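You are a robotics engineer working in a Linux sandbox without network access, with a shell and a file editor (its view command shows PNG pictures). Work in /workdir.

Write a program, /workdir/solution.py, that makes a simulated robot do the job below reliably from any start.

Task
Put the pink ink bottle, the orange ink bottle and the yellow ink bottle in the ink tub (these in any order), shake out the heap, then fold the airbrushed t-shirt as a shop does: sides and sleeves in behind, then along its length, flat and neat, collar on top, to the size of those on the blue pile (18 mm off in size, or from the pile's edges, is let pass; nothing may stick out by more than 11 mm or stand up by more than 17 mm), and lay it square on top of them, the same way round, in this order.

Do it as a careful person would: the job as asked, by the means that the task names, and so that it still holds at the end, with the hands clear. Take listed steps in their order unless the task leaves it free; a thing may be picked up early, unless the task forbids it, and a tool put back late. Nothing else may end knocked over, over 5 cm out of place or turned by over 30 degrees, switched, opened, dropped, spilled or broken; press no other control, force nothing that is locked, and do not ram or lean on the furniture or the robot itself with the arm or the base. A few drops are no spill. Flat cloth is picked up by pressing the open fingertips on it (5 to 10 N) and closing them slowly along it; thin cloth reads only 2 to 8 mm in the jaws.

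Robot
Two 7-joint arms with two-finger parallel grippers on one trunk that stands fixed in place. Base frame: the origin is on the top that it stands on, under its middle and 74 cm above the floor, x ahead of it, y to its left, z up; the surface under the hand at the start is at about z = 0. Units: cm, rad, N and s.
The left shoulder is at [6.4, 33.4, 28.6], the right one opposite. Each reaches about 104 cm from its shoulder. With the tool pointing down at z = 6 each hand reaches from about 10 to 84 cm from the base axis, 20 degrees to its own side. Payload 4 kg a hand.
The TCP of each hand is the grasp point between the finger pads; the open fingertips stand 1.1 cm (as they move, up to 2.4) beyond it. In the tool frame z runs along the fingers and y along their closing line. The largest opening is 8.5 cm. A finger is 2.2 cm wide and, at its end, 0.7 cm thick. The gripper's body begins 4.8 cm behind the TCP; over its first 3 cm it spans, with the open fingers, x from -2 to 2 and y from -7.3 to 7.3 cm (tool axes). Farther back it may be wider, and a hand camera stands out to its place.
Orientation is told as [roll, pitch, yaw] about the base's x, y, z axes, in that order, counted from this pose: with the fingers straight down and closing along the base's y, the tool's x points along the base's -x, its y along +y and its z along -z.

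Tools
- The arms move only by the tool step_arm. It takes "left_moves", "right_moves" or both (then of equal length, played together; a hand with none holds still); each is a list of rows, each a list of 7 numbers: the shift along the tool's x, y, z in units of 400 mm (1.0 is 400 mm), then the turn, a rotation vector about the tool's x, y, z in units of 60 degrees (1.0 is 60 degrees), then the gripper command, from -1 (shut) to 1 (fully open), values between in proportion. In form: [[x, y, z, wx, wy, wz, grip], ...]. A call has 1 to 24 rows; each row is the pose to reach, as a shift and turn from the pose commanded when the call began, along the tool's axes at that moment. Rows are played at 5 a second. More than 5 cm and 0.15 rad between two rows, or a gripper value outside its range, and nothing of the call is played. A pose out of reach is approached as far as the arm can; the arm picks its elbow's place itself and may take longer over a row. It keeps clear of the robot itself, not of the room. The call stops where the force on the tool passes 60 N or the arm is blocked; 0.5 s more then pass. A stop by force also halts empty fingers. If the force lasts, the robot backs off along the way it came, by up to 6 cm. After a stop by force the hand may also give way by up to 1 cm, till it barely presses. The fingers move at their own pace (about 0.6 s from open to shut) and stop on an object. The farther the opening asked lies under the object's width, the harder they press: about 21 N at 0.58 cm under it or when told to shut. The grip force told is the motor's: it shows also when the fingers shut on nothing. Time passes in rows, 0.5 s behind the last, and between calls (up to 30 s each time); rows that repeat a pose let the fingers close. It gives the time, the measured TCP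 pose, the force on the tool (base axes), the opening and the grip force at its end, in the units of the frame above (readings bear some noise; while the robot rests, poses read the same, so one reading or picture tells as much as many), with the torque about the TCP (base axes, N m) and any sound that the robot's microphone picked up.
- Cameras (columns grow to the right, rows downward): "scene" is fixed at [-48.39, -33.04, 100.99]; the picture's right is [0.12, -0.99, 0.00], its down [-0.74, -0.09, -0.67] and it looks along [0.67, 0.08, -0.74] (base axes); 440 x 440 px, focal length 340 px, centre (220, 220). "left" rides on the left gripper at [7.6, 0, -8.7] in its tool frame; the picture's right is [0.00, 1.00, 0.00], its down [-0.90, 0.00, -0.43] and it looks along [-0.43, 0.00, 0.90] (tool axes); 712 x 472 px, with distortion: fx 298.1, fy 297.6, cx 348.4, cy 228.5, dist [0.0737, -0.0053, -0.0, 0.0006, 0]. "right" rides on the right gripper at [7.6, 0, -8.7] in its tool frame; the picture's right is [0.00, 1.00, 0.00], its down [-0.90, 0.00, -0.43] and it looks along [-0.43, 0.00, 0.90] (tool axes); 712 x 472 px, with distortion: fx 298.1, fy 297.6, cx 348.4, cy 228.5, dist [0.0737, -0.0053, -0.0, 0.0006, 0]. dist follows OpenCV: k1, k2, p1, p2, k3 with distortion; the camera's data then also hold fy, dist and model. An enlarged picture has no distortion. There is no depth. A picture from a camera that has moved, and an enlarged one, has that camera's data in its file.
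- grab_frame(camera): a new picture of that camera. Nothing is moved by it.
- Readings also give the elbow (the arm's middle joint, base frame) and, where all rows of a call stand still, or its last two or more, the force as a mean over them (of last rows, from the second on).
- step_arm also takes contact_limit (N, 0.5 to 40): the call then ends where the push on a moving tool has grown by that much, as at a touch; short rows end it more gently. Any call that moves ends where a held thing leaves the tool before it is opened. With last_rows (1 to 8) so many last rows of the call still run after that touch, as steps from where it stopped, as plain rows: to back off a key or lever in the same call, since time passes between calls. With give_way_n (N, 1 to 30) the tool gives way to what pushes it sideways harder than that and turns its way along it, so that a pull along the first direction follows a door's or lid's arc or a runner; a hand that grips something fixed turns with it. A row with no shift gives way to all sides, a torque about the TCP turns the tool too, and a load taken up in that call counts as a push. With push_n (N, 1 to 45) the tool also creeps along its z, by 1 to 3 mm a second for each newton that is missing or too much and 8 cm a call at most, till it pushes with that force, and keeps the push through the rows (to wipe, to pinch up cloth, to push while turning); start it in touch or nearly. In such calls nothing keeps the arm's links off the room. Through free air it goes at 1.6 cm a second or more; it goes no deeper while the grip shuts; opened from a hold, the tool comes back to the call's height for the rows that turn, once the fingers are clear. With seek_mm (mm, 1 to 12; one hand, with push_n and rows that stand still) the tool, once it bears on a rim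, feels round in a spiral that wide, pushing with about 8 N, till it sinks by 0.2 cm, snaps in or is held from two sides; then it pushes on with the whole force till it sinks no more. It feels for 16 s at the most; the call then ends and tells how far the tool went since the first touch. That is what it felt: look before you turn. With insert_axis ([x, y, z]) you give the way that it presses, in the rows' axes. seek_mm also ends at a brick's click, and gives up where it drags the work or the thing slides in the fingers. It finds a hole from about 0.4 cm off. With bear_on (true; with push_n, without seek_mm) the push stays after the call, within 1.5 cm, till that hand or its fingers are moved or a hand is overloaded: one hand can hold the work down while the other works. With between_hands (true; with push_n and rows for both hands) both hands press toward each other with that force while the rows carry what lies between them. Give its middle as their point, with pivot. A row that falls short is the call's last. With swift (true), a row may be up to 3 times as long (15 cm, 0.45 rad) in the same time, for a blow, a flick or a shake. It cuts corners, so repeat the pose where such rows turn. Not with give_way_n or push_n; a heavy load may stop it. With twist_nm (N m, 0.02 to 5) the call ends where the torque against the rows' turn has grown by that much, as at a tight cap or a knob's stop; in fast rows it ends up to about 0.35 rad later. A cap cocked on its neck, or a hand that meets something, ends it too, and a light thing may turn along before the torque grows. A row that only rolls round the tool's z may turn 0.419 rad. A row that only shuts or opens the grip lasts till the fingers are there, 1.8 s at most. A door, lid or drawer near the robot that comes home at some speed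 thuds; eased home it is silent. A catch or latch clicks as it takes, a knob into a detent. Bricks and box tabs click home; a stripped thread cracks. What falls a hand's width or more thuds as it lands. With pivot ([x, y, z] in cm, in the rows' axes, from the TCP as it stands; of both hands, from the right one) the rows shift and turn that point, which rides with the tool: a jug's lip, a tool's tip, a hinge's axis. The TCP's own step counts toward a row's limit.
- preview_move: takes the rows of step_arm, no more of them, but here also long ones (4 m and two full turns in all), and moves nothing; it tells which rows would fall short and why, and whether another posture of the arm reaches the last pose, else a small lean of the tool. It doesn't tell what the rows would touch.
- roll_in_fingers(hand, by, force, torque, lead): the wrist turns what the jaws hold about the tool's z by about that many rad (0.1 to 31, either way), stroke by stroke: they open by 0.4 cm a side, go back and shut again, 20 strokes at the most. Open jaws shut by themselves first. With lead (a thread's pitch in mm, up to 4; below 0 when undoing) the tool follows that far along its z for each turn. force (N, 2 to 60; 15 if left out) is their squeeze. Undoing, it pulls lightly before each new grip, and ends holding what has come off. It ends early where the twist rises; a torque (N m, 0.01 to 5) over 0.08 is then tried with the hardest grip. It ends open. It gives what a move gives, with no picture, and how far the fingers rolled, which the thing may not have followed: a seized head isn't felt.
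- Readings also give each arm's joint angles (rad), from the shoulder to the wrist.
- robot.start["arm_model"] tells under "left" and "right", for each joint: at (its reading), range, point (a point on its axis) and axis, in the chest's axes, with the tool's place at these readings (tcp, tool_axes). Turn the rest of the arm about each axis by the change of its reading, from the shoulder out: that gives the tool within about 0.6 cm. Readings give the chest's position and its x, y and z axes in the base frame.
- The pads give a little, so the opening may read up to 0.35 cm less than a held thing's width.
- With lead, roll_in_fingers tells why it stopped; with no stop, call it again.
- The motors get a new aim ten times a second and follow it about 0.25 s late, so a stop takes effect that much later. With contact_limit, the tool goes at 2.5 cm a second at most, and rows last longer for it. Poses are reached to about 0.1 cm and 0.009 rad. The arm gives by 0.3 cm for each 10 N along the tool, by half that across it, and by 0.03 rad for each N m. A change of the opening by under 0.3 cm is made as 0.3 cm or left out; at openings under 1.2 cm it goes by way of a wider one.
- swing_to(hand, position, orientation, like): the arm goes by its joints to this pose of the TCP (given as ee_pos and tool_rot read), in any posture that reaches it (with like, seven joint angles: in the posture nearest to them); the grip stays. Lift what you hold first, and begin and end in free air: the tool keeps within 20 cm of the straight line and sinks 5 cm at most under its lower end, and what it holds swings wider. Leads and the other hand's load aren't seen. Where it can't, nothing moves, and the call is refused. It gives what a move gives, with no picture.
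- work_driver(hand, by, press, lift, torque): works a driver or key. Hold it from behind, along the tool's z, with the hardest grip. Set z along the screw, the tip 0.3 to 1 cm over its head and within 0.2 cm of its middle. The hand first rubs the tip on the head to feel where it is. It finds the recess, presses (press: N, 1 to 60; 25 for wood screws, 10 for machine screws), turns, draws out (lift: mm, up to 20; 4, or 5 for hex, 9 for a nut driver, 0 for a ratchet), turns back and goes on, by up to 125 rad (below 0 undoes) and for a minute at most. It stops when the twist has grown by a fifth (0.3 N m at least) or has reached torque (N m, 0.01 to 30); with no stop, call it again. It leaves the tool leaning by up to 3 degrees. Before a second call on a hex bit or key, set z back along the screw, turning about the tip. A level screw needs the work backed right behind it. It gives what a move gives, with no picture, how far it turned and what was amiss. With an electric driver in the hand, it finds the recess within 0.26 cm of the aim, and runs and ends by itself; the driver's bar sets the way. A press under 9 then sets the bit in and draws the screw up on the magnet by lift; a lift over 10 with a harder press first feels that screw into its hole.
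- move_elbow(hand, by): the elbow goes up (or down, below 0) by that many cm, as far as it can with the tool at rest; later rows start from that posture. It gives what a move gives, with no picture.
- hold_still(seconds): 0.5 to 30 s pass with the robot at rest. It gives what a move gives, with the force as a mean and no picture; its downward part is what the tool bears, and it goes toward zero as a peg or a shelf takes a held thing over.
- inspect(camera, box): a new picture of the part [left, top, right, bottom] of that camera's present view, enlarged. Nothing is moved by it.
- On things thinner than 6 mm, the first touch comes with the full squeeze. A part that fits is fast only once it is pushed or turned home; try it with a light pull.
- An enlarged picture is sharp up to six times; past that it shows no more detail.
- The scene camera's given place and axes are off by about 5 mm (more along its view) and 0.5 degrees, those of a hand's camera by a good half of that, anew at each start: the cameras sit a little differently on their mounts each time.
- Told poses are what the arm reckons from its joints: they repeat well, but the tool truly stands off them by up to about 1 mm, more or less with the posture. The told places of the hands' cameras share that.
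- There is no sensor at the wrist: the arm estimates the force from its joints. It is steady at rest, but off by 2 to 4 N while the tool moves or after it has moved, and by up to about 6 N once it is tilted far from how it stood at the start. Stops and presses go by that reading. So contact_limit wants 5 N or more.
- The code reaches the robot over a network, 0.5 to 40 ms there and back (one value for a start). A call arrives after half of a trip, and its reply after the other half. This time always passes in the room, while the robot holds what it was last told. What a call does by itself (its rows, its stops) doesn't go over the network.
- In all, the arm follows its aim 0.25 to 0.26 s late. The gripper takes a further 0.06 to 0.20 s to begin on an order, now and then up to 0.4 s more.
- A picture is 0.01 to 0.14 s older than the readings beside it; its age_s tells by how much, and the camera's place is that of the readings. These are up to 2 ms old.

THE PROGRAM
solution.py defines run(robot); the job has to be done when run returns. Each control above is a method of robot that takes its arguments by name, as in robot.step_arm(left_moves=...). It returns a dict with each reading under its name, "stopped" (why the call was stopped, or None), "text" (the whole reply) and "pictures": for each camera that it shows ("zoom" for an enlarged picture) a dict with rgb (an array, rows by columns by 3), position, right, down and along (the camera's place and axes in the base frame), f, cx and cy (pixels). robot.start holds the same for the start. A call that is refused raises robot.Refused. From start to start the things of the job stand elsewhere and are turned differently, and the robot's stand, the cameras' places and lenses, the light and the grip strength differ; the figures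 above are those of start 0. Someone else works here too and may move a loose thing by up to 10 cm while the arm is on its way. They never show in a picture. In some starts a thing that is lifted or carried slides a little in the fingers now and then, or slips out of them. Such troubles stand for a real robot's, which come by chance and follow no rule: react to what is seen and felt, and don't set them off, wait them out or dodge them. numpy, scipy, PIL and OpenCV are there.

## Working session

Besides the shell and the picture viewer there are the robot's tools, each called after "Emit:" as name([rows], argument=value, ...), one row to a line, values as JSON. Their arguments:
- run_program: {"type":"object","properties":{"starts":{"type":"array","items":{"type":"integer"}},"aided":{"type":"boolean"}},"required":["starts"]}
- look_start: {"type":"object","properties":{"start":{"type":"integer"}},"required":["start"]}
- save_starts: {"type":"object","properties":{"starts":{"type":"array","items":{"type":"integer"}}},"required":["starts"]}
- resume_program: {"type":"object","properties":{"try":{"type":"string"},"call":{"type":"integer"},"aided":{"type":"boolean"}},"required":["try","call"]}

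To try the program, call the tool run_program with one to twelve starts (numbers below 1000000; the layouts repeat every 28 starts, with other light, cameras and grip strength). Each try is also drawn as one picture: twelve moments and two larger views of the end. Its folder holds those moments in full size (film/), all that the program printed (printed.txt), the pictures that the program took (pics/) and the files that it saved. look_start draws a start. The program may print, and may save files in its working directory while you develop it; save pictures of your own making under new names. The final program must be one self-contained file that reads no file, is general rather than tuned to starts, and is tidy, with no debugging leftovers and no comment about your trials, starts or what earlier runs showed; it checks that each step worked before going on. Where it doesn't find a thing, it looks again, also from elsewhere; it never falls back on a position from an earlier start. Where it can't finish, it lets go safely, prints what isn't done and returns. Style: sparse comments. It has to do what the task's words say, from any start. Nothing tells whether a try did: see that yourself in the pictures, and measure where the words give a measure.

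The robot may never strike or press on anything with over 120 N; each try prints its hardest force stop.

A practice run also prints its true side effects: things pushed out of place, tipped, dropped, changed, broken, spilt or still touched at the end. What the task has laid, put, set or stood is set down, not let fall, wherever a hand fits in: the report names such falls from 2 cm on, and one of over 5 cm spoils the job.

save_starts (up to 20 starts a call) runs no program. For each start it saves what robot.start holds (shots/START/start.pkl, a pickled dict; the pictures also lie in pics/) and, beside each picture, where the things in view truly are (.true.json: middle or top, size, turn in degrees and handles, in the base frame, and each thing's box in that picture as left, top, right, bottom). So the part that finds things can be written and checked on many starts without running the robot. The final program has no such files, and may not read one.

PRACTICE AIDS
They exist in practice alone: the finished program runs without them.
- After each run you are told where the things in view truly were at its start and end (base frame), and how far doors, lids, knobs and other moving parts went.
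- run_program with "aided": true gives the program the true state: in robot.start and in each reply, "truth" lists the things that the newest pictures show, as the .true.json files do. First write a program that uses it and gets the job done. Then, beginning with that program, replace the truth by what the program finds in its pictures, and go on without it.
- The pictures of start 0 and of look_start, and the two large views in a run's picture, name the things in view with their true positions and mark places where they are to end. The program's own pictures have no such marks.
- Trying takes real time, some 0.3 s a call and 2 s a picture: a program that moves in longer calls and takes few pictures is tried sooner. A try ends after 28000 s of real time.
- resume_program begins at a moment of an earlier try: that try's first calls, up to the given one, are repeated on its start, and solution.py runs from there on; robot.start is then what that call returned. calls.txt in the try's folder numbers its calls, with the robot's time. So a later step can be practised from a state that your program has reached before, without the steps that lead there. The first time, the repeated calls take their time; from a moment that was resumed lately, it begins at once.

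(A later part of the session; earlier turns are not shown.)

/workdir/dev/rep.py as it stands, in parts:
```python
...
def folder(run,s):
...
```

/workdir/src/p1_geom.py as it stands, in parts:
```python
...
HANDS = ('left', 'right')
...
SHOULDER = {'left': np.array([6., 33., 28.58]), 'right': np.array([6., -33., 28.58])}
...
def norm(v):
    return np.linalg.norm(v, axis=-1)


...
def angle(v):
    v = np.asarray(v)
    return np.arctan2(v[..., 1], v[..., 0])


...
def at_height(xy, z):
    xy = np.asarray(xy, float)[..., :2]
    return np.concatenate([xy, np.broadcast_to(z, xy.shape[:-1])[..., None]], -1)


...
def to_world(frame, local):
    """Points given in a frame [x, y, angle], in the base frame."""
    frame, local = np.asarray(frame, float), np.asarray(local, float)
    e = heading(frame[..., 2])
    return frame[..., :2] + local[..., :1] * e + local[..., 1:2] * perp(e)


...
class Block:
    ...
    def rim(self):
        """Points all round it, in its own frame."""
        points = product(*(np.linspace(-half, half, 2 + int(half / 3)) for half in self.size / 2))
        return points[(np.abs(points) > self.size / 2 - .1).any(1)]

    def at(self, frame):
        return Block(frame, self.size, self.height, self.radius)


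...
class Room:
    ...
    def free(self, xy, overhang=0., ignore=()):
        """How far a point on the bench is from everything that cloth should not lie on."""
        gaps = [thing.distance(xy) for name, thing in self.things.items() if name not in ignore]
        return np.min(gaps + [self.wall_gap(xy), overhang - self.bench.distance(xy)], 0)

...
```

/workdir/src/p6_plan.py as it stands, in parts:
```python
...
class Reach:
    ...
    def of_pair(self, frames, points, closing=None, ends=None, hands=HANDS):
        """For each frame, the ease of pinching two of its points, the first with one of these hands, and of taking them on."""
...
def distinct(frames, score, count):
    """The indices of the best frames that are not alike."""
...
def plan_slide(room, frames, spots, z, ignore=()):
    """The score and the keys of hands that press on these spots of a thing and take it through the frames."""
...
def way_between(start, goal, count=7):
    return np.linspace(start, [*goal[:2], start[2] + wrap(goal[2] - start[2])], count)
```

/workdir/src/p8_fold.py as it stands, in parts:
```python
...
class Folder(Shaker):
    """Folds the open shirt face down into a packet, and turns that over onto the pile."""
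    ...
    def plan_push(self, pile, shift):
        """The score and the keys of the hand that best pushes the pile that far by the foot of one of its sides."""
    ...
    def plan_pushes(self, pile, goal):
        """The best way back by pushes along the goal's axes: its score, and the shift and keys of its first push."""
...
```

```bash
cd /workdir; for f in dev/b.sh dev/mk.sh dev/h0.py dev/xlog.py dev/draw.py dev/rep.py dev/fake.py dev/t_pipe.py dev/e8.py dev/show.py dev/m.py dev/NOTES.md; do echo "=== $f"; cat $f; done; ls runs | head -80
```

```text
=== dev/b.sh
#!/bin/bash
cd /workdir; dev/mk.sh "$1" $2 src/p[1-9]*.py dev/xlog.py dev/draw.py dev/h0.py ${3:-dev/e5.py}
=== dev/mk.sh
#!/bin/bash
# usage: mk.sh "starts list" limit parts...
cd /workdir; S=$1; L=$2; shift; shift
cat "$@" > solution.py; echo "STARTS=[$S]; LIMIT=$L" >> solution.py; python -m py_compile solution.py && wc -l solution.py
=== dev/h0.py
import os, re
class TimeUp(BaseException): pass
K = int(re.search(r'start(\d+)', os.getcwd()).group(1)); NP = [0]
def _note(self, *a): say('##', f'R={time.time()-T0:.0f}', *a)
def _tick(self):
    if time.time() - T0 > LIMIT: raise TimeUp()
Folder.note, Folder.tick = _note, _tick
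def shirt_truth(rig):
    t = truth(rig, 'airbrushed t-shirt'); return t[0] if t else None
def save(name, im): NP[0] += 1; cv2.imwrite(f'x{NP[0]:02d}_{name}.png', im[..., ::-1])
_look = Folder.look
def _look2(self, near, z=.5):
    _look(self, near, z); t = shirt_truth(self.rig); m = self.match
    say('## LOOK', NP[0] + 1, f'call {NCALL[0]} area {self.shirt.area:.0f} score {m.score:.0f} print {m.print_seen:.0f} frame', m.frame, {k: t.get(k) for k in ('own_corners', 'neck', 'lies_open', 'top_z', 'size')} if t else None)
    save('look', draw(self.shirt, m, t if t and 'own_corners' in t else None, f'{K}.{NP[0]+1} {self.shirt.area:.0f} s{m.score:.0f} p{m.print_seen:.0f} R{time.time()-T0:.0f}'))
    dump(f'x{NP[0]:02d}', dict(outline=self.shirt.outline, printed=self.shirt.printed, frame=m.frame, truth=t, call=NCALL[0]))
Folder.look = _look2
def _hanging(self):
    save('hang', self.rig.view('scene').rgb)
Folder.hanging = _hanging
def flat(views, frame, name, text, z, size=(30, 18), cell=.1):
    local = product(np.arange(size[0], -size[0], -cell), np.arange(size[1], -size[1], -cell)).reshape(int(round(2 * size[0] / cell)), -1, 2)
    class G: xy = to_world(frame, local)
    M = Mosaic(G, views, z); im = np.stack([M(lambda w: w.rgb[..., k]) for k in range(3)], -1).astype(np.uint8).copy()
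    cv2.putText(im, f'{K} {name} {text}', (2, 14), 0, .45, (255, 255, 0), 1); save(name, im)
    dump(f'v{NP[0]:02d}', dict(frame=frame, views=[dict(rgb=v.rgb, position=v.position, right=v.axes[0], down=v.axes[1], along=v.axes[2], f=v.focal[0], fy=v.focal[1], cx=v.centre[0], cy=v.centre[1], dist=v.dist, hand=v.hand, hiders=v.hiders, colour=v.bench_colour) for v in views]))
def close_up(f, frame, name, z=.6, size=(30, 18)):
    t = shirt_truth(f.rig) or {}
    flat([v for v in f.shirt.views if v.hand], frame, name, f"top {t.get('top_z')}", z, size)
def side_view(f, xy, z, name):
    v = f.rig.view('scene'); uv = v.pixel(at_height(xy, z)); b = np.clip([uv[0] - 62, uv[1] - 62, uv[0] + 62, uv[1] + 62], 0, 439).astype(int).tolist()
    if b[2] - b[0] > 20 and b[3] - b[1] > 20:
        save(name, f.rig.call('inspect', camera='scene', box=b)['pictures']['zoom']['rgb'])
def zoom(f, xy, z, name, half=70):
    v = f.rig.view('scene'); uv = v.pixel(at_height(xy, z)); b = np.clip([uv[0] - half, uv[1] - half, uv[0] + half, uv[1] + half], 0, 439).astype(int).tolist()
    if b[2] - b[0] > 30 and b[3] - b[1] > 30: save(name, f.rig.call('inspect', camera='scene', box=b)['pictures']['zoom']['rgb'])
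def placed(f, pile, n=3):
    rig = f.rig; views = [f.look_at_pile()]; t = shirt_truth(rig) or {}
    say('## PLACED', NCALL[0], 'top', t.get('top_z'), 'corners', to_local(pile.frame, t['corners']).ravel(), 'own', to_local(pile.frame, t['own_corners'] + [t['neck']]).ravel(), [c[2] for c in t['own_corners'] + [t['neck']]], t['centre'][2], [(x['centre'], x['yaw']) for x in truth(rig, 'folded t-shirt')], pile.frame, pile.size)
    for _ in range(n - 1):
        views.append(rig.look(at_height(to_world(pile.frame, 13 * product([-1, 0, 1], [-1, 0, 1])), 5.), [f.pile_hand], avoid=[v.post for v in views], apart=16.))
    flat(views[:1], pile.frame, 'end', f"top {t.get('top_z')}", 6., (18, 18)); flat(views, pile.frame, 'all', '', 6., (18, 18))
    zoom(f, pile.xy, 5., 'side', 55)
def resumed(robot, near, z=.5):
    rig = Rig(robot); d = pickle.load(open(f'/workdir/rooms/{K % 28}.pkl', 'rb')); T = {}
    for k, v in d.items():
        o = (Block if 'frame' in v else Lump).__new__(Block if 'frame' in v else Lump); o.__dict__.update(v); T[k] = o
    b = T.pop('bench'); rig.room = room = Room(b, [np.sign(to_local(b.frame, T['heap'].xy)[1])]); room.things.update(T)
    for i, k in zip(INKS, TUB_SPOTS): room.things[i] = standing(to_world(room.things['tub'].frame, k))
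    look = Folder.look; Folder.look = lambda s, *n: None; f = Folder(rig); Folder.look = look
    f.look(near, z); return f
def stereo(f, frame, z, name, size=(16, 16)):
    rig = f.rig; best = None
    for hand in HANDS:
        az = azimuth(hand, frame[:2]); out, roll, up = product(np.arange(0, .9, .1), np.arange(-1.2, 1.3, .3), [24, 28, 32]).T
        s = state(np.zeros((len(out), 2)), 0., az + roll, out[:, None] * heading(az)); axes = tool_axes(s)
        look = axes @ unit(CAMERA_AXES[2] - .3 * CAMERA_AXES[1]); s[:, :3] = at_height(frame[:2], z) - up[:, None] * look - axes @ CAMERA_AT
        side = np.pad(4.5 * axes[:, :, 1], ((0, 0), (0, 4))); m = np.min([rig.room.margin(hand, s + k * side) for k in (-1, 1)], 0)
        sc = np.minimum(m, 3) - 6 * (1 + look[:, 2]) - .1 * up - 9 * (s[:, 2] < z + 8) - .01 * rig.effort(hand, s); i = sc.argmax()
        if best is None or sc[i] > best[0]: best = sc[i], hand, s[i], side[i]
    _, hand, s, side = best; rig.travel(hand, s - side, sight=at_height(to_world(frame, 10 * product([-1, 0, 1], [-1, 0, 1])), z + 8)); views = []
    for k in (-1, 0, 1):
        if k > -1: rig.play(rig.script(hand).to({hand: s + k * side}).wait(1))
        views.append(rig.view(hand))
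    t = shirt_truth(rig) or {}; flat([views[1], views[0], views[2]], frame, name, f"top {t.get('top_z')}", z, size)
def placed(f, pile):
    rig = f.rig; stereo(f, pile.frame, 6., 'end'); t = shirt_truth(rig) or {}
    say('## PLACED', NCALL[0], 'top', t.get('top_z'), 'corners', to_local(pile.frame, t['corners']).ravel(), 'own', to_local(pile.frame, t['own_corners'] + [t['neck']]).ravel(), [c[2] for c in t['own_corners'] + [t['neck']]], t['centre'][2], [(x['centre'], x['yaw']) for x in truth(rig, 'folded t-shirt')], pile.frame, pile.size)
    flat([f.look_at_pile()], pile.frame, 'far', '', 5., (18, 18)); zoom(f, pile.xy, 5., 'side', 55)
def dragged(s, f0, f1, n=6):
    frames = np.linspace(f0, f1, n); k = np.repeat(s[None], n, 0); turn = frames[:, 2] - f0[2]
    k[:, :2] = to_world(frames, to_local(f0, s[:2])); k[:, 3] += turn; k[:, 4:6] = to_world(at_height(np.zeros((n, 2)), turn), s[4:6]); return k
def one_drag(f, f0, f1, z, push=None, opening=8., hands=HANDS):
    rig = f.rig; opts = []
    for hand in hands:
        for yaw, lean in product(azimuth(hand, f0[:2]) + np.arange(-2.4, 2.5, .3), np.arange(-.45, .5, .15)):
            L = lean * heading(yaw); s = state(f0[:2] - tip_length(opening) * L, z + tip_length(opening) * np.cos(lean) + .9 * abs(np.sin(lean)), yaw, L, opening)
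            k = dragged(s, f0, f1); opts.append((min(rig.room.margin(hand, k, ignore=('pile',)).min(), 5) - 7 * abs(lean) - .3 * abs(k[3, 3] - azimuth(hand, s)), hand, k))
    sc, hand, k = max(opts, key=lambda o: o[0]); say('drag', sc, hand, k[0], k[-1])
    f.approach({hand: k[0]}); rig.play(rig.script(hand).to({hand: changed(k[0], (0, 0, 1.6))}).by((0, 0, -1.6), step=.5).wait(1))
    if push:
        rig.play(rig.script(hand).wait(6), push_n=push); k[:, 2] = rig.aim[hand][2] - .03 * push
    rig.play(rig.script(hand).to({hand: k}, 1.5, .1)); rig.play(rig.script(hand).by((0, 0, 9), opening=OPEN))
=== dev/xlog.py

import time, json, pickle, traceback, sys
T0 = time.time()
LOGF = None
def say(*a):
    global LOGF
    if LOGF is None: LOGF = open('log.txt', 'a')
    np.set_printoptions(precision=2, suppress=True, linewidth=200)
    print(*a, file=LOGF, flush=True)
_call = Rig.call
NCALL = [0]
def _logged(self, tool, **a):
    r = _call(self, tool, **a); NCALL[0] += 1; l = self.reading
    n = max([len(v) for k, v in a.items() if k.endswith('_moves')] + [0])
    o = {k: v for k, v in a.items() if not k.endswith('_moves') and k not in ('like', 'orientation', 'position')}
    hs = [h for h in HANDS if h + '_moves' in a or a.get('hand') == h]
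    say(f"[{NCALL[0]} t={l['t']:.1f} R={time.time()-T0:.0f}] {tool[:4]} {n or ''} {o or ''}", *[f"|{h[0]} {l[h+'_ee_pos']} F{l[h+'_force']} w{l[h+'_width']}" for h in hs], ('STOP ' + r['stopped'][:110]) if r.get('stopped') else '')
    tx = r.get('text', '')
    if any(w in tx for w in ('short', 'sound', 'thud', 'reach')): say('   TEXT', ' | '.join(x for x in tx.split('\n') if any(w in x for w in ('short', 'sound', 'thud', 'reach')))[:300])
    return r
Rig.call = _logged
def truth(rig, name):
    return [t for t in rig.reading.get('truth', []) if t['name'] == name]
def dump(name, obj):
    pickle.dump(obj, open(name + '.pkl', 'wb'))
=== dev/draw.py
def draw(sh,m=None,t=None,text='',size=36,cell=.3,marks=(),z=.5):
    c=(sh.outline.max(0)+sh.outline.min(0))/2; g=Grid([c],size,cell)
    M=Mosaic(g,sh.views,z); t=t[0] if isinstance(t,list) and t else t
    im=np.stack([M(lambda w:w.rgb[...,k]) for k in range(3)],-1).astype(np.uint8).copy()
    def dot(p,col,r=0):
        i=((np.array(p[:2])-g.origin)/g.cell).round().astype(int); cv2.circle(im,(int(i[1]),int(i[0])),r,col,-1)
    for p in sh.outline: dot(p,(255,0,0))
    if m is not None:
        for p,f in zip(to_world(m.frame,PATTERN.outline),m.fits): dot(p,(0,255,0) if f>.5 else (255,255,255),int(f>.5))
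    if t:
        for k,p in enumerate(t['own_corners']+[t['neck']]): dot(p,[(0,0,0),(0,0,0),(255,255,0),(255,255,0),(255,0,255)][k],2)
    for p in marks: dot(p,(255,0,0),3)
    im=im[::-1,::-1].copy(); cv2.putText(im,text,(2,12),0,.42,(255,255,0),1); return im
=== dev/rep.py
"""replay of logged looks"""
import sys; sys.path.insert(0,'/workdir/dev')
from lib import *
def note(*a):
    if os.environ.get('N'): print('  note',*a)
exec(parts(*sorted(f[:-3] for f in os.listdir('/workdir/src') if f.endswith('.py')))); exec(open('/workdir/dev/off.py').read())
np.set_printoptions(precision=1,suppress=True,linewidth=200)
def shirt_of(d):
    g=Grid(d['outline'],20,.3); m=cv2.fillPoly(np.zeros(g.xy.shape[:2],np.uint8),[np.round((d['outline']-g.origin)/g.cell)[:,::-1].astype(np.int32)],1)>0
    sh=Shirt.__new__(Shirt); Shape.__init__(sh,g,m); sp=product(*(np.arange(a,b,2.) for a,b in zip(sh.outline.min(0),sh.outline.max(0)))); sh.samples=sp[sh.depth(sp)>0]; sh.printed=d['printed']; return sh
def looks(run,s):
    for f in sorted(glob.glob(f'/workdir/runs/{run}_start{s}/x[0-9]*.pkl')):
        d=pickle.load(open(f,'rb')); d['name']=f'{s}.{int(os.path.basename(f)[1:3])}'; d['png']=f.replace('.pkl','_look.png'); yield d
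def folder(run,s):
    class R: start=pickle.load(open(f'/workdir/shots/{s%28}/start.pkl','rb'))
    rig=Rig(R); d=pickle.load(open(f'/workdir/runs/{run}_start{s}/room.pkl' if run else f'/workdir/rooms/{s}.pkl','rb')); T={}
    for k,v in d.items():
        o=(Block if 'frame' in v else Lump).__new__(Block if 'frame' in v else Lump); o.__dict__.update(v); T[k]=o
    b=T.pop('bench'); side=np.sign(to_local(b.frame,T['heap'].xy)[1]); rig.room=room=Room(b,[side]); room.things.update(T)
    for i,k in zip(INKS,TUB_SPOTS): room.things[i]=standing(to_world(room.things['tub'].frame,k))
    heap=room.things['heap'].xy; l=heading(b.frame[2]); l=l*np.sign((heap-b.xy)@l); n=perp(heading(b.frame[2]))*side; o=b.xy+l*b.size[0]/2+n*b.size[1]/2
    rig.W=lambda a,bb:o-a*l-bb*n; rig.tab=lambda p:np.stack([(o-np.asarray(p)[...,:2])@l,(o-np.asarray(p)[...,:2])@n],-1); rig.l=l
    Folder.look=lambda s,*n:None; Folder.see_pile=lambda s,*a:s.room.things['pile']
    return rig,Folder(rig)
def overlay(d,m=None,marks=(),text='',cell=240):
    im=cv2.imread(d['png'])[...,::-1].copy(); c=(d['outline'].max(0)+d['outline'].min(0))/2; n=im.shape[0]
    im=cv2.medianBlur(im,5)
    def dot(p,col,r=0): i=n-1-((np.array(p[:2])-c+36)/.3).round().astype(int); cv2.circle(im,(int(i[1]),int(i[0])),r,col,-1)
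    if m is not None:
        for p,f in zip(to_world(m.frame,PATTERN.outline),m.fits): dot(p,(0,255,0) if f>.5 else (255,255,255),int(f>.5))
    t=d['truth']
    if t:
        for k,p in enumerate(t['own_corners']+[t['neck']]): dot(p,[(0,0,0),(0,0,0),(255,255,0),(255,255,0),(255,0,255)][k],2)
    for p in marks: dot(p,(255,0,0),4)
    im[:15]=0; cv2.putText(im,d['name']+' '+text,(2,11),0,.4,(255,255,0),1); return im
=== dev/fake.py
"""kinematic stand-in for catching Python errors"""
import pickle, json, sys, os, numpy as np, time
from scipy.spatial.transform import Rotation
class Refused(Exception): pass
class Fake:
    Refused = Refused
    def __init__(s, k):
        s.start = pickle.load(open(f'/workdir/shots/{k}/start.pkl', 'rb'))
        T = {}
        for c in ('scene', 'left', 'right'):
            for x in json.load(open(f'/workdir/shots/{k}/pics/000_{c}.true.json'))['things']: T[x['name']] = x
        s.start['truth'] = list(T.values())
        s.r = {a: b for a, b in s.start.items() if a != 'pictures'}; s.r['stopped'] = None
    def axes(s, h): return Rotation.from_euler('xyz', s.r[h + '_tool_rot']).as_matrix() * [-1, 1, -1]
    def step_arm(s, **a):
        for h in ('left', 'right'):
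            if h + '_moves' in a:
                m = np.array(a[h + '_moves']); assert 1 <= len(m) <= 24
                k = 3 if a.get('swift') else 1
                R = Rotation.from_rotvec(np.vstack([[0, 0, 0], m[:, 3:6] * np.pi / 3]))
                d = np.linalg.norm(np.diff(np.vstack([[0, 0, 0], m[:, :3] * 40]), axis=0), axis=1).max(); t = (R[:-1].inv() * R[1:]).magnitude().max()
                if d > 5 * k or t > .15 * k: raise Refused(f'row too long {d} {t}')
                A = s.axes(h)
                s.r[h + '_ee_pos'] = (np.array(s.r[h + '_ee_pos']) + A @ m[-1, :3] * 40).round(2).tolist()
                s.r[h + '_tool_rot'] = Rotation.from_matrix(A @ R[-1].as_matrix() * [-1, 1, -1]).as_euler('xyz').tolist()
                s.r[h + '_width'] = max(round((m[-1, 6] + 1) * 4.25, 2), .4); n = len(m)
        s.r['t'] += .2 * n + .5
        return dict(s.r)
    def swing_to(s, hand, position, orientation, like=None):
        s.r[hand+"_ee_pos"]=position; s.r[hand+"_tool_rot"]=orientation; return dict(s.r)
    def hold_still(s, seconds): s.r['t'] += seconds; return dict(s.r)
    def grab_frame(s, camera): return dict(s.r, pictures={camera: s.start['pictures'][camera]})
    def inspect(s, camera, box): return dict(s.r, pictures={'zoom': s.start['pictures'][camera]})
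if __name__ == '__main__':
    k = int(sys.argv[1]); d = f'/tmp/fake_start{k}'; os.makedirs(d, exist_ok=True); os.chdir(d)
    if os.path.exists('log.txt'): os.remove('log.txt')
    g = {}; exec(compile(open('/workdir/solution.py').read(), 'solution.py', 'exec'), g); g['run'](Fake(k))
=== dev/t_pipe.py
import sys; sys.path.insert(0,'/workdir/dev')
from rep import *
def outline_of(poly,frame,printed=True):
    o=resampled(to_world(frame,poly),.5); return dict(outline=o,printed=to_world(frame,PRINT_AT+product(np.arange(-6,6,.3),np.arange(-6,6,.3))) if printed else np.zeros((0,2)))
FULL=np.vstack([HALF_SHIRT,HALF_SHIRT[-2:0:-1]*[1,-1]])
def put(f,poly,frame,printed=False):
    f.shirt=shirt_of(outline_of(poly,frame,printed)); f.shirt.z=.5; f.match=Match(f.shirt,frame)
def rect(b): return np.array([[1,1],[-1,1],[-1,-1],[1,-1]])*b.size/2
for s in map(int,sys.argv[1:]):
    t0=time.time(); rig,f=folder(None,s); T=lambda fr:f'({rig.tab(fr)[0]:.0f},{rig.tab(fr)[1]:.0f},{np.degrees(angle(rig.tab(to_world(fr,[1,0]))-rig.tab(fr))):.0f})'
    print(f'== {s} init {time.time()-t0:.0f}s L',rig.tab(SHOULDER['left']),'R',rig.tab(SHOULDER['right']),'work',T(f.work.frame),f.hand_order,f'{f.rate_work_place(f.work,0)[0]:.1f}',flush=True)
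    # open shirts: where a side lay would put them, both ways round
    for side in (1,-1):
        held=np.array([HEM_CORNER+[1.4,-1.4],SHOULDER_SEAM+[-2,-.6]]); F=lay_frame(*held); fp=footprint_of(F,4.)
        frames,base=places(f.reach,fp*[1,side,1]); e=f.reach.of_pair(frames,to_local(F,fold_line(-1))*[1,side],side*(np.pi/2-F[2]),to_local(F,held)*[1,side],hands=['left' if side>0 else 'right'])
        i=(np.minimum(e,5)+base).argmax(); S=shifted(frames[i],to_local(F,[0,0])*[1,side],-side*F[2]); put(f,FULL,S,True); t0=time.time(); out=f' open {T(S)}'
        try:
            sc,lay,fp=f.plan_first_fold(-side); m=side
            F=lay_frame(*fold_line(1)); S=shifted(lay.frame,to_local(F,[0,-1.5])*[1,m],-m*F[2]); out+=f' fold1 {lay.score:.1f} {T(S)} run {-lay.way[0,0]:.0f}'
            half=FULL.copy(); half[:,1]=np.minimum(half[:,1]*m,10.8)*m; half=np.array([p for p,q in zip(half,FULL) if q[1]*m<18]); put(f,half,S)
            sd,cr,flat=f.creased_side(); p=f.plan_side_fold(sd,cr); out+=f' side {p and round(p[0],1)}'
            strip=Block(shifted(cr,[24.2,-sd*f.width/2]),[48.5,21.3],3)
            for k in range(2):
                put(f,rect(strip),strip.frame); al=heading(strip.frame[2]); p=f.plan_turn_over(f.edge_holds(f.end_edges(strip,-1,8.4),al,4.,thick=.3),to_world(strip.frame,[-.9,0]),al,.6,(1.6,1.6)); out+=f' len {p and round(p[0],1)}'
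                if p and p[0]>0 or k: break
                ol,g=f.strip_outlook(strip.frame[None])[0],f.strip_places[0]; mv=best_of(f.plan_strip_move,[(strip,g[i],ol[i]) for i in distinct(g,ol,12)])
                if mv: out+=f' move {mv[0]:.1f} {T(strip.frame)}>{T(mv[2])}'; strip=strip.at(mv[2])
                else: out+=' nomove'
            pk=Block(shifted(strip.frame,[12.3,0]),[23.6,22],3); put(f,rect(pk),pk.frame); out+=f' packet {T(pk.frame)}'
            f.slide=lambda *a:None
            def sf(fr,l):
                global out; b=pk.at(fr); put(f,rect(b),fr); out+=f'>{T(fr)}'; return b
            f.see_folded=sf; pk=f.stage(pk); sc,lay=f.plan_onto_pile(pk,f.work); out+=f' onto {sc:.1f} turn {lay.turn:.1f}'
        except Failed as e: out+=f' FAILED {e}'
        print(out,f'{time.time()-t0:.0f}s',flush=True)
=== dev/e8.py
def _hang2(self):
    a = self.rig.aim; zoom(self, middle(a), max(a['left'][2], a['right'][2]) / 2, 'hang', 75)
Folder.hanging = _hang2
def flip(f, strip, side):
    across = side * perp(heading(strip.frame[2]))
    edges = [f.shirt.edge(to_world(strip.frame, [x - strip.size[0] / 2, side * 5.]), across, 12) for x in (2.2, 43.)]
    holds = f.edge_holds(edges, -across, 4., thick=.2)
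    frame = lay_frame(*f.fold_line(1)); footprint = footprint_of(frame)
    later = [(to_local(frame, [[1.8, -16], [35.7, -25]]), 0., .25, HANDS), (to_local(frame, [[1.5, 8.5], [1.5, -8.5]]), np.pi / 2, .25, HANDS),
             (to_local(frame, [[45, 8.5], [45, -8.5]]), np.pi / 2, .25, HANDS)]
    lay = plan_lay(f.rig, f.reach, holds, 38., footprint, 40.8, (-side,), later)
    return lay, footprint, across
def run(robot):
    try:
        frame = np.array([42.22, 17.53, -3.55]); f = resumed(robot, to_world(frame, product([-27, 0, 27], [-14, 14])))
        strip = f.measure(np.array([*to_world(frame, [-24, 0]), frame[2]]), 48.)
        lay, footprint, across = f.best_of(lambda s: flip(f, strip, s), [[1], [-1]])
        say('flip', lay.score, lay.frame, lay.way, lay.starts)
        f.approach(lay.starts); f.pinch(lay.starts, -across); f.lay_down(lay, shake=False, stroke=1.5)
        f.look(to_world(lay.frame, np.vstack([footprint[:, :2], footprint[:, :2] * [1, -1]]) * 1.05 + [3, 0]))
        m = f.match.frame; close_up(f, np.array([*to_world(m, [24, 0]), m[2]]), 'f1', size=(30, 30)); say('## CP1', NCALL[0], m)
        strip = f.side_fold(1 if perp(heading(m[2])) @ heading(lay.frame[2]) > 0 else -1); close_up(f, strip.frame, 'f2'); zoom(f, strip.xy, 1., 'f2z'); say('## CP2', NCALL[0], strip.frame)
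        packet = f.length_fold(strip); close_up(f, packet.frame, 'f3', 1.2, (18, 18)); zoom(f, packet.xy, 1., 'f3z', 50); say('## CP3', NCALL[0], packet.frame)
        pile = f.see_pile(); goal = np.array([44., -2., .6]); say('packet', packet.frame)
        one_drag(f, packet.frame, goal, 1., 8); frame = np.array([*to_world(goal, [-12, 0]), goal[2]])
        f.look(to_world(frame, product([-5, 28], [-14, 14])), 1.5); packet = f.measure(frame, 24.); stereo(f, packet.frame, 2., 'dragged'); say('## CP4', NCALL[0], packet.frame)
        V.update(top_opening=5.2, top_y=2.4, top_step=1.8, top_press=.3, top_stroke=4., tilt=.45, open_by=1.1)
        f.onto_pile(f.plan_onto_pile(packet, pile), packet); placed(f, pile)
    except Exception as e:
        say(traceback.format_exc()); print('error', repr(e)[:150])
=== dev/show.py
import sys,glob,cv2,numpy as np
d=sys.argv[1]; H=int(sys.argv[2]) if len(sys.argv)>2 else 400; skip=sys.argv[3].split(',') if len(sys.argv)>3 else ['look']
fs=[f for f in sorted(glob.glob(f'/workdir/runs/{d}/x*.png')) if not any(k in f for k in skip)]
rows=[[]]; W=1700
for f in fs:
    i=cv2.imread(f); i=cv2.resize(i,(int(i.shape[1]*H/i.shape[0]),H),interpolation=cv2.INTER_AREA); cv2.putText(i,f.split('/')[-1][1:-4],(2,H-6),0,.5,(0,255,255),1)
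    if sum(x.shape[1] for x in rows[-1])+i.shape[1]>W: rows.append([])
    rows[-1].append(i)
rows=[np.hstack(r) for r in rows]; w=max(r.shape[1] for r in rows)
cv2.imwrite('/tmp/a.png',np.vstack([np.pad(r,((0,0),(0,w-r.shape[1]),(0,0))) for r in rows]))
=== dev/m.py
import cv2,numpy as np,sys
ims=[cv2.resize(cv2.imread(f'/workdir/runs/{a.split(":")[0]}/x{int(a.split(":")[1]):02d}_look.png'),(200,200),interpolation=cv2.INTER_AREA) for a in sys.argv[2:]]
n=int(sys.argv[1]); ims+=[0*ims[0]]*(-len(ims)%n); cv2.imwrite('/tmp/a.png',np.vstack([np.hstack(ims[i:i+n]) for i in range(0,len(ims),n)]))
=== dev/NOTES.md
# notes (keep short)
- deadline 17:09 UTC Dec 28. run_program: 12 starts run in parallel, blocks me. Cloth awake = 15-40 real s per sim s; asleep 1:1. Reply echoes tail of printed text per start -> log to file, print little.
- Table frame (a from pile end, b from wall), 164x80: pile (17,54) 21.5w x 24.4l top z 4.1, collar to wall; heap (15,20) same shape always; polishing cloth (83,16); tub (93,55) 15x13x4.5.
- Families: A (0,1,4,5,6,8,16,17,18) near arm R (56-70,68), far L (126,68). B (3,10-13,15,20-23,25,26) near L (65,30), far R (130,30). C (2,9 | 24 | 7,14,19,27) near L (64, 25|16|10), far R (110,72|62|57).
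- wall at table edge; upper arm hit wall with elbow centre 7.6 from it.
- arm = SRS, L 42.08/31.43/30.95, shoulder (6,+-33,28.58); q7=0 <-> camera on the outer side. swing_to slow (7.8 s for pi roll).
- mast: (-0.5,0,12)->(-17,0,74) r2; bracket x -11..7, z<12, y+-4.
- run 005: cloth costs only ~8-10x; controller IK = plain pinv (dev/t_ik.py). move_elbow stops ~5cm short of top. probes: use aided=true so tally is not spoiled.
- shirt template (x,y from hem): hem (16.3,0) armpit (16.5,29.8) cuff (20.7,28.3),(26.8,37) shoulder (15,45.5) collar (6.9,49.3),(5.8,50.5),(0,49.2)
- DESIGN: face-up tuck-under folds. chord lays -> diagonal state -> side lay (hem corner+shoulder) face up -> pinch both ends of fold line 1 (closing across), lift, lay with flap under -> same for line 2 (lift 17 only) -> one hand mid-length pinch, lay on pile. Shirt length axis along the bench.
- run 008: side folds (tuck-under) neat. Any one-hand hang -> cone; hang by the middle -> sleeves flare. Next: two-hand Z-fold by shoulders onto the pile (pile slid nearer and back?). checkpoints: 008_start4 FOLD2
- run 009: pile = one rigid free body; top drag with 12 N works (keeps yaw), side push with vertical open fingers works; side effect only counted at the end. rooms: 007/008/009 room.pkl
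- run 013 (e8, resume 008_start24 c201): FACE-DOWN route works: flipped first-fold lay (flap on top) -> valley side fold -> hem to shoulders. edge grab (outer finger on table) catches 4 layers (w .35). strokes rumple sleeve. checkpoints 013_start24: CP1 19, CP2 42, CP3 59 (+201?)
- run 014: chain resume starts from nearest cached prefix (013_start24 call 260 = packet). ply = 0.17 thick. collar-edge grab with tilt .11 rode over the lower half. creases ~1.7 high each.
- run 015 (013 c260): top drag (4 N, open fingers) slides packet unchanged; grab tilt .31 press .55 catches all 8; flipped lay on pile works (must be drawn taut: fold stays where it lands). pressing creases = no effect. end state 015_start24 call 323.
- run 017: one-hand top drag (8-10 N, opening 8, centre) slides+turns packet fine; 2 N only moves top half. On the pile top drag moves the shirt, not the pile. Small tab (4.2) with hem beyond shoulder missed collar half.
003_start0
004_start0
004_start1
004_start10
004_start13
004_start14
004_start17
004_start2
004_start20
004_start3
004_start5
004_start7
004_start9
005_start0
005_start1
005_start13
005_start14
005_start17
005_start2
005_start20
005_start24
005_start3
005_start4
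005_start5
005_start8
006_start1
006_start5
006_start8
007_start0
007_start1
007_start13
007_start14
007_start17
007_start2
007_start20
007_start24
007_start3
007_start4
007_start5
007_start8
008_start0
008_start1
008_start13
008_start14
008_start17
008_start2
008_start20
008_start24
008_start3
008_start4
008_start5
008_start8
009_start10
009_start11
009_start12
009_start15
009_start16
009_start18
009_start19
009_start21
009_start22
009_start6
009_start7
009_start9
010_start6
011_start12
012_start24
013_start24
014_start24
015_start24
016_start24
017_start24
018_start24
019_start24
```

```bash
cd /workdir; cat dev/off.py dev/lib.py | head -60; (N=1 timeout 500 python dev/t_pipe.py 17 2>&1 | tail -30) & (timeout 500 python dev/t_pipe.py 0 24 2>&1 | tail -30); wait
```

```text
"""offline loading of run 005 pictures, with approximate hiders"""
import sys; sys.path.insert(0,'/workdir/dev')
from lib import *
def hand_state(p):
    A=np.array([p[k] for k in ('right','down','along')]).T@CAMERA_AXES
    tcp=np.array(p['position'])-A@CAMERA_AT
    lean=unit(A[:2,2])*np.arccos(np.clip(-A[2,2],-1,1)); yaw=angle((rot(-lean[1],lean[0],0)@A)[:2,0])
    return state(tcp,tcp[2],yaw,lean)
def load(run,upto=1e9):
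    out=[];S={};col={}
    for h in HANDS: S[h]=hand_state(pic(f'{run}/pics/000_{h}.png'))
    last=None
    calls=[0,0,0]+[int(l.split()[0]) for l in open(f'{run}/calls.txt') if 'grab' in l or 'inspect' in l]
    for n,f in zip(calls,sorted(glob.glob(f'{run}/pics/*.png'),key=lambda f:int(os.path.basename(f).split('_')[0]))):
        c=os.path.basename(f)[:-4].split('_')[1]
        if int(n)>upto: break
        p=pic(f)
        if c in HANDS: S[c]=hand_state(p)
        if c=='zoom': c=last
        else: last=c
        v=View(p,c if c in HANDS else None,col.get(c)); col[c]=v.bench_colour
        hid=[MAST,[[-2,0,6,8.5]]]
        for h in HANDS:
            b=np.column_stack([posture(h,S[h])[1],BALL_RADII]); hid+=[b[:5] if h==c else b,[[*SHOULDER[h][:2],z,5.8] for z in range(2,27,6)]]
        v.hiders=np.concatenate(hid); v.n=int(n); v.name=os.path.basename(f)[:-4]; v.state=S.get(c); out.append(v)
    return out
def survey_views(run):
    log=open(f'{run}/log.txt').read(); n=int(re.findall(r'\[(\d+) t=',log[:log.index('BENCH')])[-1])
    return load(run,n)
def show(path,layers,cols,k=1):
    L=[np.repeat(l[...,None],3,-1) if l.ndim==2 else l for l in layers]; L=[np.clip(l,0,255).astype(np.uint8) for l in L]
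    h=max(l.shape[0] for l in L); w=max(l.shape[1] for l in L); L=[np.pad(l,((0,h-l.shape[0]+2),(0,w-l.shape[1]+2),(0,0)),constant_values=90) for l in L]
    while len(L)%cols: L.append(0*L[0])
    im=np.vstack([np.hstack(L[i:i+cols]) for i in range(0,len(L),cols)])
    cv2.imwrite(path,cv2.resize(im[...,::-1],None,fx=k,fy=k,interpolation=cv2.INTER_AREA if k<1 else cv2.INTER_NEAREST))
S5=[0,1,8,17,5,4,3,20,13,2,24,14]
import pickle,time,json,sys,glob,re,os,ast
def parts(*names): return ''.join(open(f'/workdir/src/{f}.py').read() for f in names)
def pic(path):
    import cv2
    p=json.load(open(path.replace('.png','.json'))); p['rgb']=cv2.imread(path)[...,::-1].copy(); return p
  note unplanned rate_work_place  the pile cannot be slid there
  note unplanned rate_work_place  the pile cannot be slid there
  note unplanned rate_work_place  the pile cannot be slid there
  note unplanned rate_work_place  the pile cannot be slid there
  note unplanned rate_work_place  the pile cannot be slid there
  note unplanned rate_work_place  the pile cannot be slid there
  note unplanned rate_work_place  the pile cannot be slid there
  note unplanned rate_work_place  the pile cannot be slid there
  note unplanned rate_work_place  the pile cannot be slid there
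  note unplanned rate_work_place  the pile cannot be slid there
  note unplanned rate_work_place  the pile cannot be slid there
  note unplanned rate_work_place  the pile cannot be pushed back
  note unplanned rate_work_place  the pile cannot be slid there
  note unplanned rate_work_place  the pile cannot be slid there
Traceback (most recent call last):
  File "/workdir/dev/t_pipe.py", line 10, in <module>
    t0=time.time(); rig,f=folder(None,s); T=lambda fr:f'({rig.tab(fr)[0]:.0f},{rig.tab(fr)[1]:.0f},{np.degrees(angle(rig.tab(to_world(fr,[1,0]))-rig.tab(fr))):.0f})'
                          ~~~~~~^^^^^^^^
  File "/workdir/dev/rep.py", line 24, in folder
    return rig,Folder(rig)
               ~~~~~~^^^^^
  File "<string>", line 1972, in __init__
  File "<string>", line 2270, in plan_work_place
rep.GiveUp: there is no place where both hands reach over the pile
== 0 init 16s L [126.  64.] R [60. 64.] work (50,36,-99) ('left', 'right') -2.1
 open (150,30,172) fold1 0.8 (149,24,180) run 41 side 4.2 len None move -5.2 (125,23,-180)>(108,34,180) len None packet (96,34,180)>(116,26,160) onto 2.3 turn -1.4 14s
 open (104,39,-12) fold1 6.1 (109,24,0) run 41 side 4.5 len None move -1.9 (133,23,-0)>(114,34,0) len 0.6 packet (126,34,0)>(120,24,70) onto 1.9 turn 0.2 17s
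== 24 init 19s L [60.8 15.9] R [107.5  62.6] work (42,61,-81) ('right', 'left') -1.7
 open (32,53,12) fold1 1.3 (33,66,-10) run 41 side 2.1 len None move -1.5 (57,63,-10)>(56,63,-10) len None packet (68,60,-10)>(36,25,120) onto 2.6 turn -0.4 10s
 open (66,50,-152) fold1 8.5 (78,59,170) run 41 side 4.7 len 3.0 packet (43,65,170)>(68,59,90) onto 3.1 turn 0.2 8s
```

```bash
cd /workdir; cat > dev/t_wp.py <<'E'
import sys; sys.path.insert(0,'/workdir/dev')
from rep import *
s=int(sys.argv[1])
pw=Folder.plan_work_place; Folder.plan_work_place=lambda s:(s.room.things['pile'],HANDS); Folder.rate_strip_places=lambda s:None
rig,f=folder(None,s); T=lambda fr:f'({rig.tab(fr)[0]:.0f},{rig.tab(fr)[1]:.0f},{np.degrees(angle(rig.tab(to_world(fr,[1,0]))-rig.tab(fr))):.0f})'
print('L',rig.tab(SHOULDER['left']),'R',rig.tab(SHOULDER['right']),{k:rig.tab(v.xy).round() for k,v in rig.room.things.items()})
self=f; pile = self.room.things['pile']; print(T(pile.frame),pile.size)
frames = np.vstack([pile.frame, at_height(self.reach.spots, pile.frame[2])])
distance = norm(frames[:, :2] - pile.xy)
fit = self.room.free(to_world(frames[:, None], pile.rim()), ignore=('pile',)).min(1)
score = np.where(distance > 0, np.minimum(fit - 4, 0) - 99 * (fit < 2) - .025 * distance - 1.5, 0.)
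ease = np.minimum(self.reach.of_pair(frames, [[-14, 8], [-14, -8]], None, [[12, 8], [12, -8]]), 5)
for i in [0,*distinct(frames, score + ease, 20)]:
    fr=way_between(pile.frame, frames[i]); gaps = self.room.free(to_world(fr[:, None], pile.rim()), ignore=('pile',)).min(1)
    sc,keys=plan_slide(self.room, fr, [[0, 0]], pile.height + .4, ('pile',))
    try: p=self.plan_pushes(pile.at(frames[i]),pile.frame)[0]
    except Exception as e: p=None
    print(T(frames[i]),round(score[i],1),round(ease[i],1),'gaps',gaps,'slide',round(sc,1),list(keys),'push',p)
E
python dev/t_wp.py 17; python dev/t_wp.py 24
```

```text
L [136.  64.] R [70. 64.] {'mast': array([103.,  72.]), 'left': array([136.,  64.]), 'right': array([70., 64.]), 'rag 3': array([81., 19.]), 'pile': array([17., 60.]), 'tub': array([92., 55.]), 'pink': array([88., 54.]), 'orange': array([95., 52.]), 'yellow': array([93., 57.])}
(17,60,-90) [23.  21.5]
(17,60,-90) 0.0 -33.3 gaps [5.8 5.8 5.8 5.8 5.8 5.8 5.8] slide 5.0 ['right'] push None
(108,30,-90) -3.9 5.0 gaps [ 5.8 13.9  7.2  2.6 -1.9 -3.4  4.9] slide 2.8 ['right'] push None
(114,34,-90) -4.0 5.0 gaps [ 5.8 13.3  5.   0.3 -5.7 -1.6  5.7] slide 2.4 ['right'] push None
(114,28,-90) -4.1 5.0 gaps [ 5.8 14.3  5.5  3.3 -1.9 -1.5  9. ] slide 2.8 ['right'] push None
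(120,30,-90) -4.2 5.0 gaps [ 5.8 13.9  3.3  2.4 -2.8 -0.1 12.7] slide 2.8 ['right'] push None
(126,28,-90) -4.4 5.0 gaps [ 5.8 14.3  1.7  1.8 -2.8  1.6 16.5] slide 2.7 ['right'] push None
(132,28,-90) -4.5 5.0 gaps [ 5.8 14.3  0.  -0.3 -2.3  4.7 16.5] slide 1.7 ['right'] push None
(138,30,-90) -4.6 5.0 gaps [ 5.8 13.9 -1.9 -2.8 -3.2  9.  15.2] slide -0.6 ['right'] push None
(118,24,-90) -4.2 3.6 gaps [ 5.8 14.9  4.7  2.5 -3.5 -0.4 12.5] slide 3.4 ['right'] push None
(110,24,-90) -4.0 3.3 gaps [ 5.8 14.9  7.1  3.  -3.5 -6.2  6.7] slide 3.7 ['right'] push None
(142,26,-90) -4.7 4.0 gaps [ 5.8 14.6 -1.3 -5.3 -1.5 13.2 11.2] slide -2.2 ['right'] push None
(136,24,-90) -4.6 3.6 gaps [ 5.8 14.9  0.1 -2.8 -0.8  9.2 12.5] slide 1.2 ['right'] push None
(54,30,-90) -2.7 1.2 gaps [ 5.8 12.  18.3 19.9 16.5 12.   5.7] slide 4.8 ['right'] push None
(144,32,-90) -4.8 3.0 gaps [ 5.8 13.6 -3.4 -4.5 -4.  10.8  9.2] slide -3.2 ['right'] push None
(148,26,-90) -4.9 3.0 gaps [ 5.8 14.6 -1.3 -6.3 -1.  15.6  5.2] slide -105.9 ['right'] push None
(124,22,-90) -4.3 2.0 gaps [ 5.8 15.3  3.3  1.5 -4.8  3.6 10.5] slide 3.5 ['right'] push None
(130,22,-90) -4.5 2.0 gaps [ 5.8 15.3  1.8 -0.3 -3.9  7.1 10.5] slide 2.0 ['right'] push None
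(56,24,-90) -3.0 0.4 gaps [ 5.8 12.4 18.9 20.  16.9 10.3  3.8] slide 4.8 ['right'] push None
(58,34,-90) -4.2 0.5 gaps [ 5.8 12.7 17.6 17.4 12.8  8.6  2.6] slide 4.8 ['right'] push None
(114,40,-90) -4.2 0.4 gaps [ 5.8 12.3  5.  -2.7 -4.1 -6.4  3.8] slide 1.9 ['right'] push None
(140,36,-90) -4.6 0.5 gaps [ 5.8 12.9 -3.6 -4.3 -5.6  8.6 11.4] slide -2.6 ['right'] push None
L [60.8 15.9] R [107.5  62.6] {'mast': array([90., 34.]), 'left': array([61., 16.]), 'right': array([107.,  63.]), 'rag 3': array([82., 18.]), 'pile': array([17., 57.]), 'tub': array([91., 57.]), 'pink': array([94., 60.]), 'orange': array([87., 59.]), 'yellow': array([92., 54.])}
(17,57,-81) [24.4 21.6]
(17,57,-81) 0.0 1.0 gaps [4.7 4.7 4.7 4.7 4.7 4.7 4.7] slide 5.0 ['left'] push None
(42,61,-81) -2.1 5.0 gaps [4.7 8.8 8.4 7.9 7.3 6.8 6.2] slide 4.9 ['left'] push -0.2506332330432665
(46,57,-81) -2.2 5.0 gaps [ 4.7  9.5  9.8  9.9 10.  10.1 10.2] slide 4.9 ['left'] push -0.9478057080068825
(48,63,-81) -2.3 5.0 gaps [4.7 8.7 7.8 6.9 6.  5.1 4.2] slide 4.9 ['left'] push -0.1882127729239519
(50,53,-81) -2.3 5.0 gaps [ 4.7 10.2 11.1 11.9 12.7 13.4 14.2] slide 4.9 ['left'] push -0.9019423959334969
(52,59,-81) -2.4 5.0 gaps [4.7 9.3 9.1 8.9 8.7 8.4 8.2] slide 4.9 ['left'] push -0.9579883480620477
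(54,49,-81) -2.4 5.0 gaps [ 4.7 10.8 12.4 13.9 15.3 16.8 11.9] slide 4.9 ['left'] push -0.8560790838601113
(56,55,-81) -2.5 5.0 gaps [ 4.7 10.  10.4 10.9 11.3 11.8 12.2] slide 4.9 ['left'] push -0.9121250359886622
(56,63,-81) -2.5 5.0 gaps [4.7 8.7 7.8 6.9 6.  5.1 4.2] slide 4.9 ['left'] push -0.10923516475870826
(60,59,-81) -2.6 5.0 gaps [4.7 9.3 9.1 8.9 8.7 8.4 8.2] slide 4.9 ['left'] push -0.9452393320805204
(60,51,-81) -2.6 5.0 gaps [ 4.7 10.7 11.8 12.9 14.  15.1  9.1] slide 4.9 ['left'] push -0.8662617239152767
(36,63,-81) -2.0 4.4 gaps [4.7 7.8 7.8 6.9 6.  5.1 4.2] slide 4.9 ['left'] push -0.30667918517181736
(64,63,-81) -2.7 5.0 gaps [4.7 8.7 7.8 6.9 6.  5.1 4.2] slide 4.8 ['left'] push -1.8221458545875617
(38,57,-81) -2.0 3.8 gaps [ 4.7  8.2  9.8  9.9 10.  10.1 10.2] slide 4.9 ['left'] push -0.9605547239884099
(30,63,-81) -1.8 3.5 gaps [4.7 6.8 7.8 6.9 6.  5.1 4.2] slide 4.9 ['left'] push None
(42,53,-81) -2.1 3.7 gaps [ 4.7  8.8 11.1 11.9 12.7 13.4 14.2] slide 4.9 ['left'] push -0.9146914119150245
(46,49,-81) -2.2 3.7 gaps [ 4.7  9.5 12.4 13.9 15.3 16.8 17.1] slide 4.9 ['left'] push -0.8688280998416388
(50,45,-81) -2.4 3.6 gaps [ 4.7 10.2 13.8 15.9 18.  15.6 11.4] slide 4.9 ['left'] push -1.2999075092582866
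(24,63,-81) -1.7 2.8 gaps [4.7 5.8 6.9 6.9 6.  5.1 4.2] slide 5.0 ['left'] push None
(17,57,-81) 0.0 1.0 gaps [4.7 4.7 4.7 4.7 4.7 4.7 4.7] slide 5.0 ['left'] push None
(32,57,-81) -1.9 2.8 gaps [ 4.7  7.2  9.6  9.9 10.  10.1 10.2] slide 4.9 ['left'] push -0.9701164859745555
```

```bash
cd /workdir; cat >> dev/t_wp.py <<'E'
W=rig.W
for a,b,da,db in [(54,30,-37,0),(54,30,-26,0),(54,30,-15,0),(17,30,0,30),(28,30,0,30),(39,30,0,30),(28,60,-11,0),(39,60,-22,0)]:
    p=pile.at([*W(a,b),pile.frame[2]]); print(a,b,da,db,f.plan_push(p,W(a+da,b+db)-W(a,b))[0])
E
python dev/t_wp.py 17 | tail -8
```

```text
54 30 -37 0 -104.44343333688488
54 30 -26 0 -104.44343333632172
54 30 -15 0 -104.44343333493255
17 30 0 30 -109.98953805976673
28 30 0 30 -1.7053084599004844
39 30 0 30 -1.7053084599004773
28 60 -11 0 -106.73148217785209
39 60 -22 0 -122.25577670796659
```

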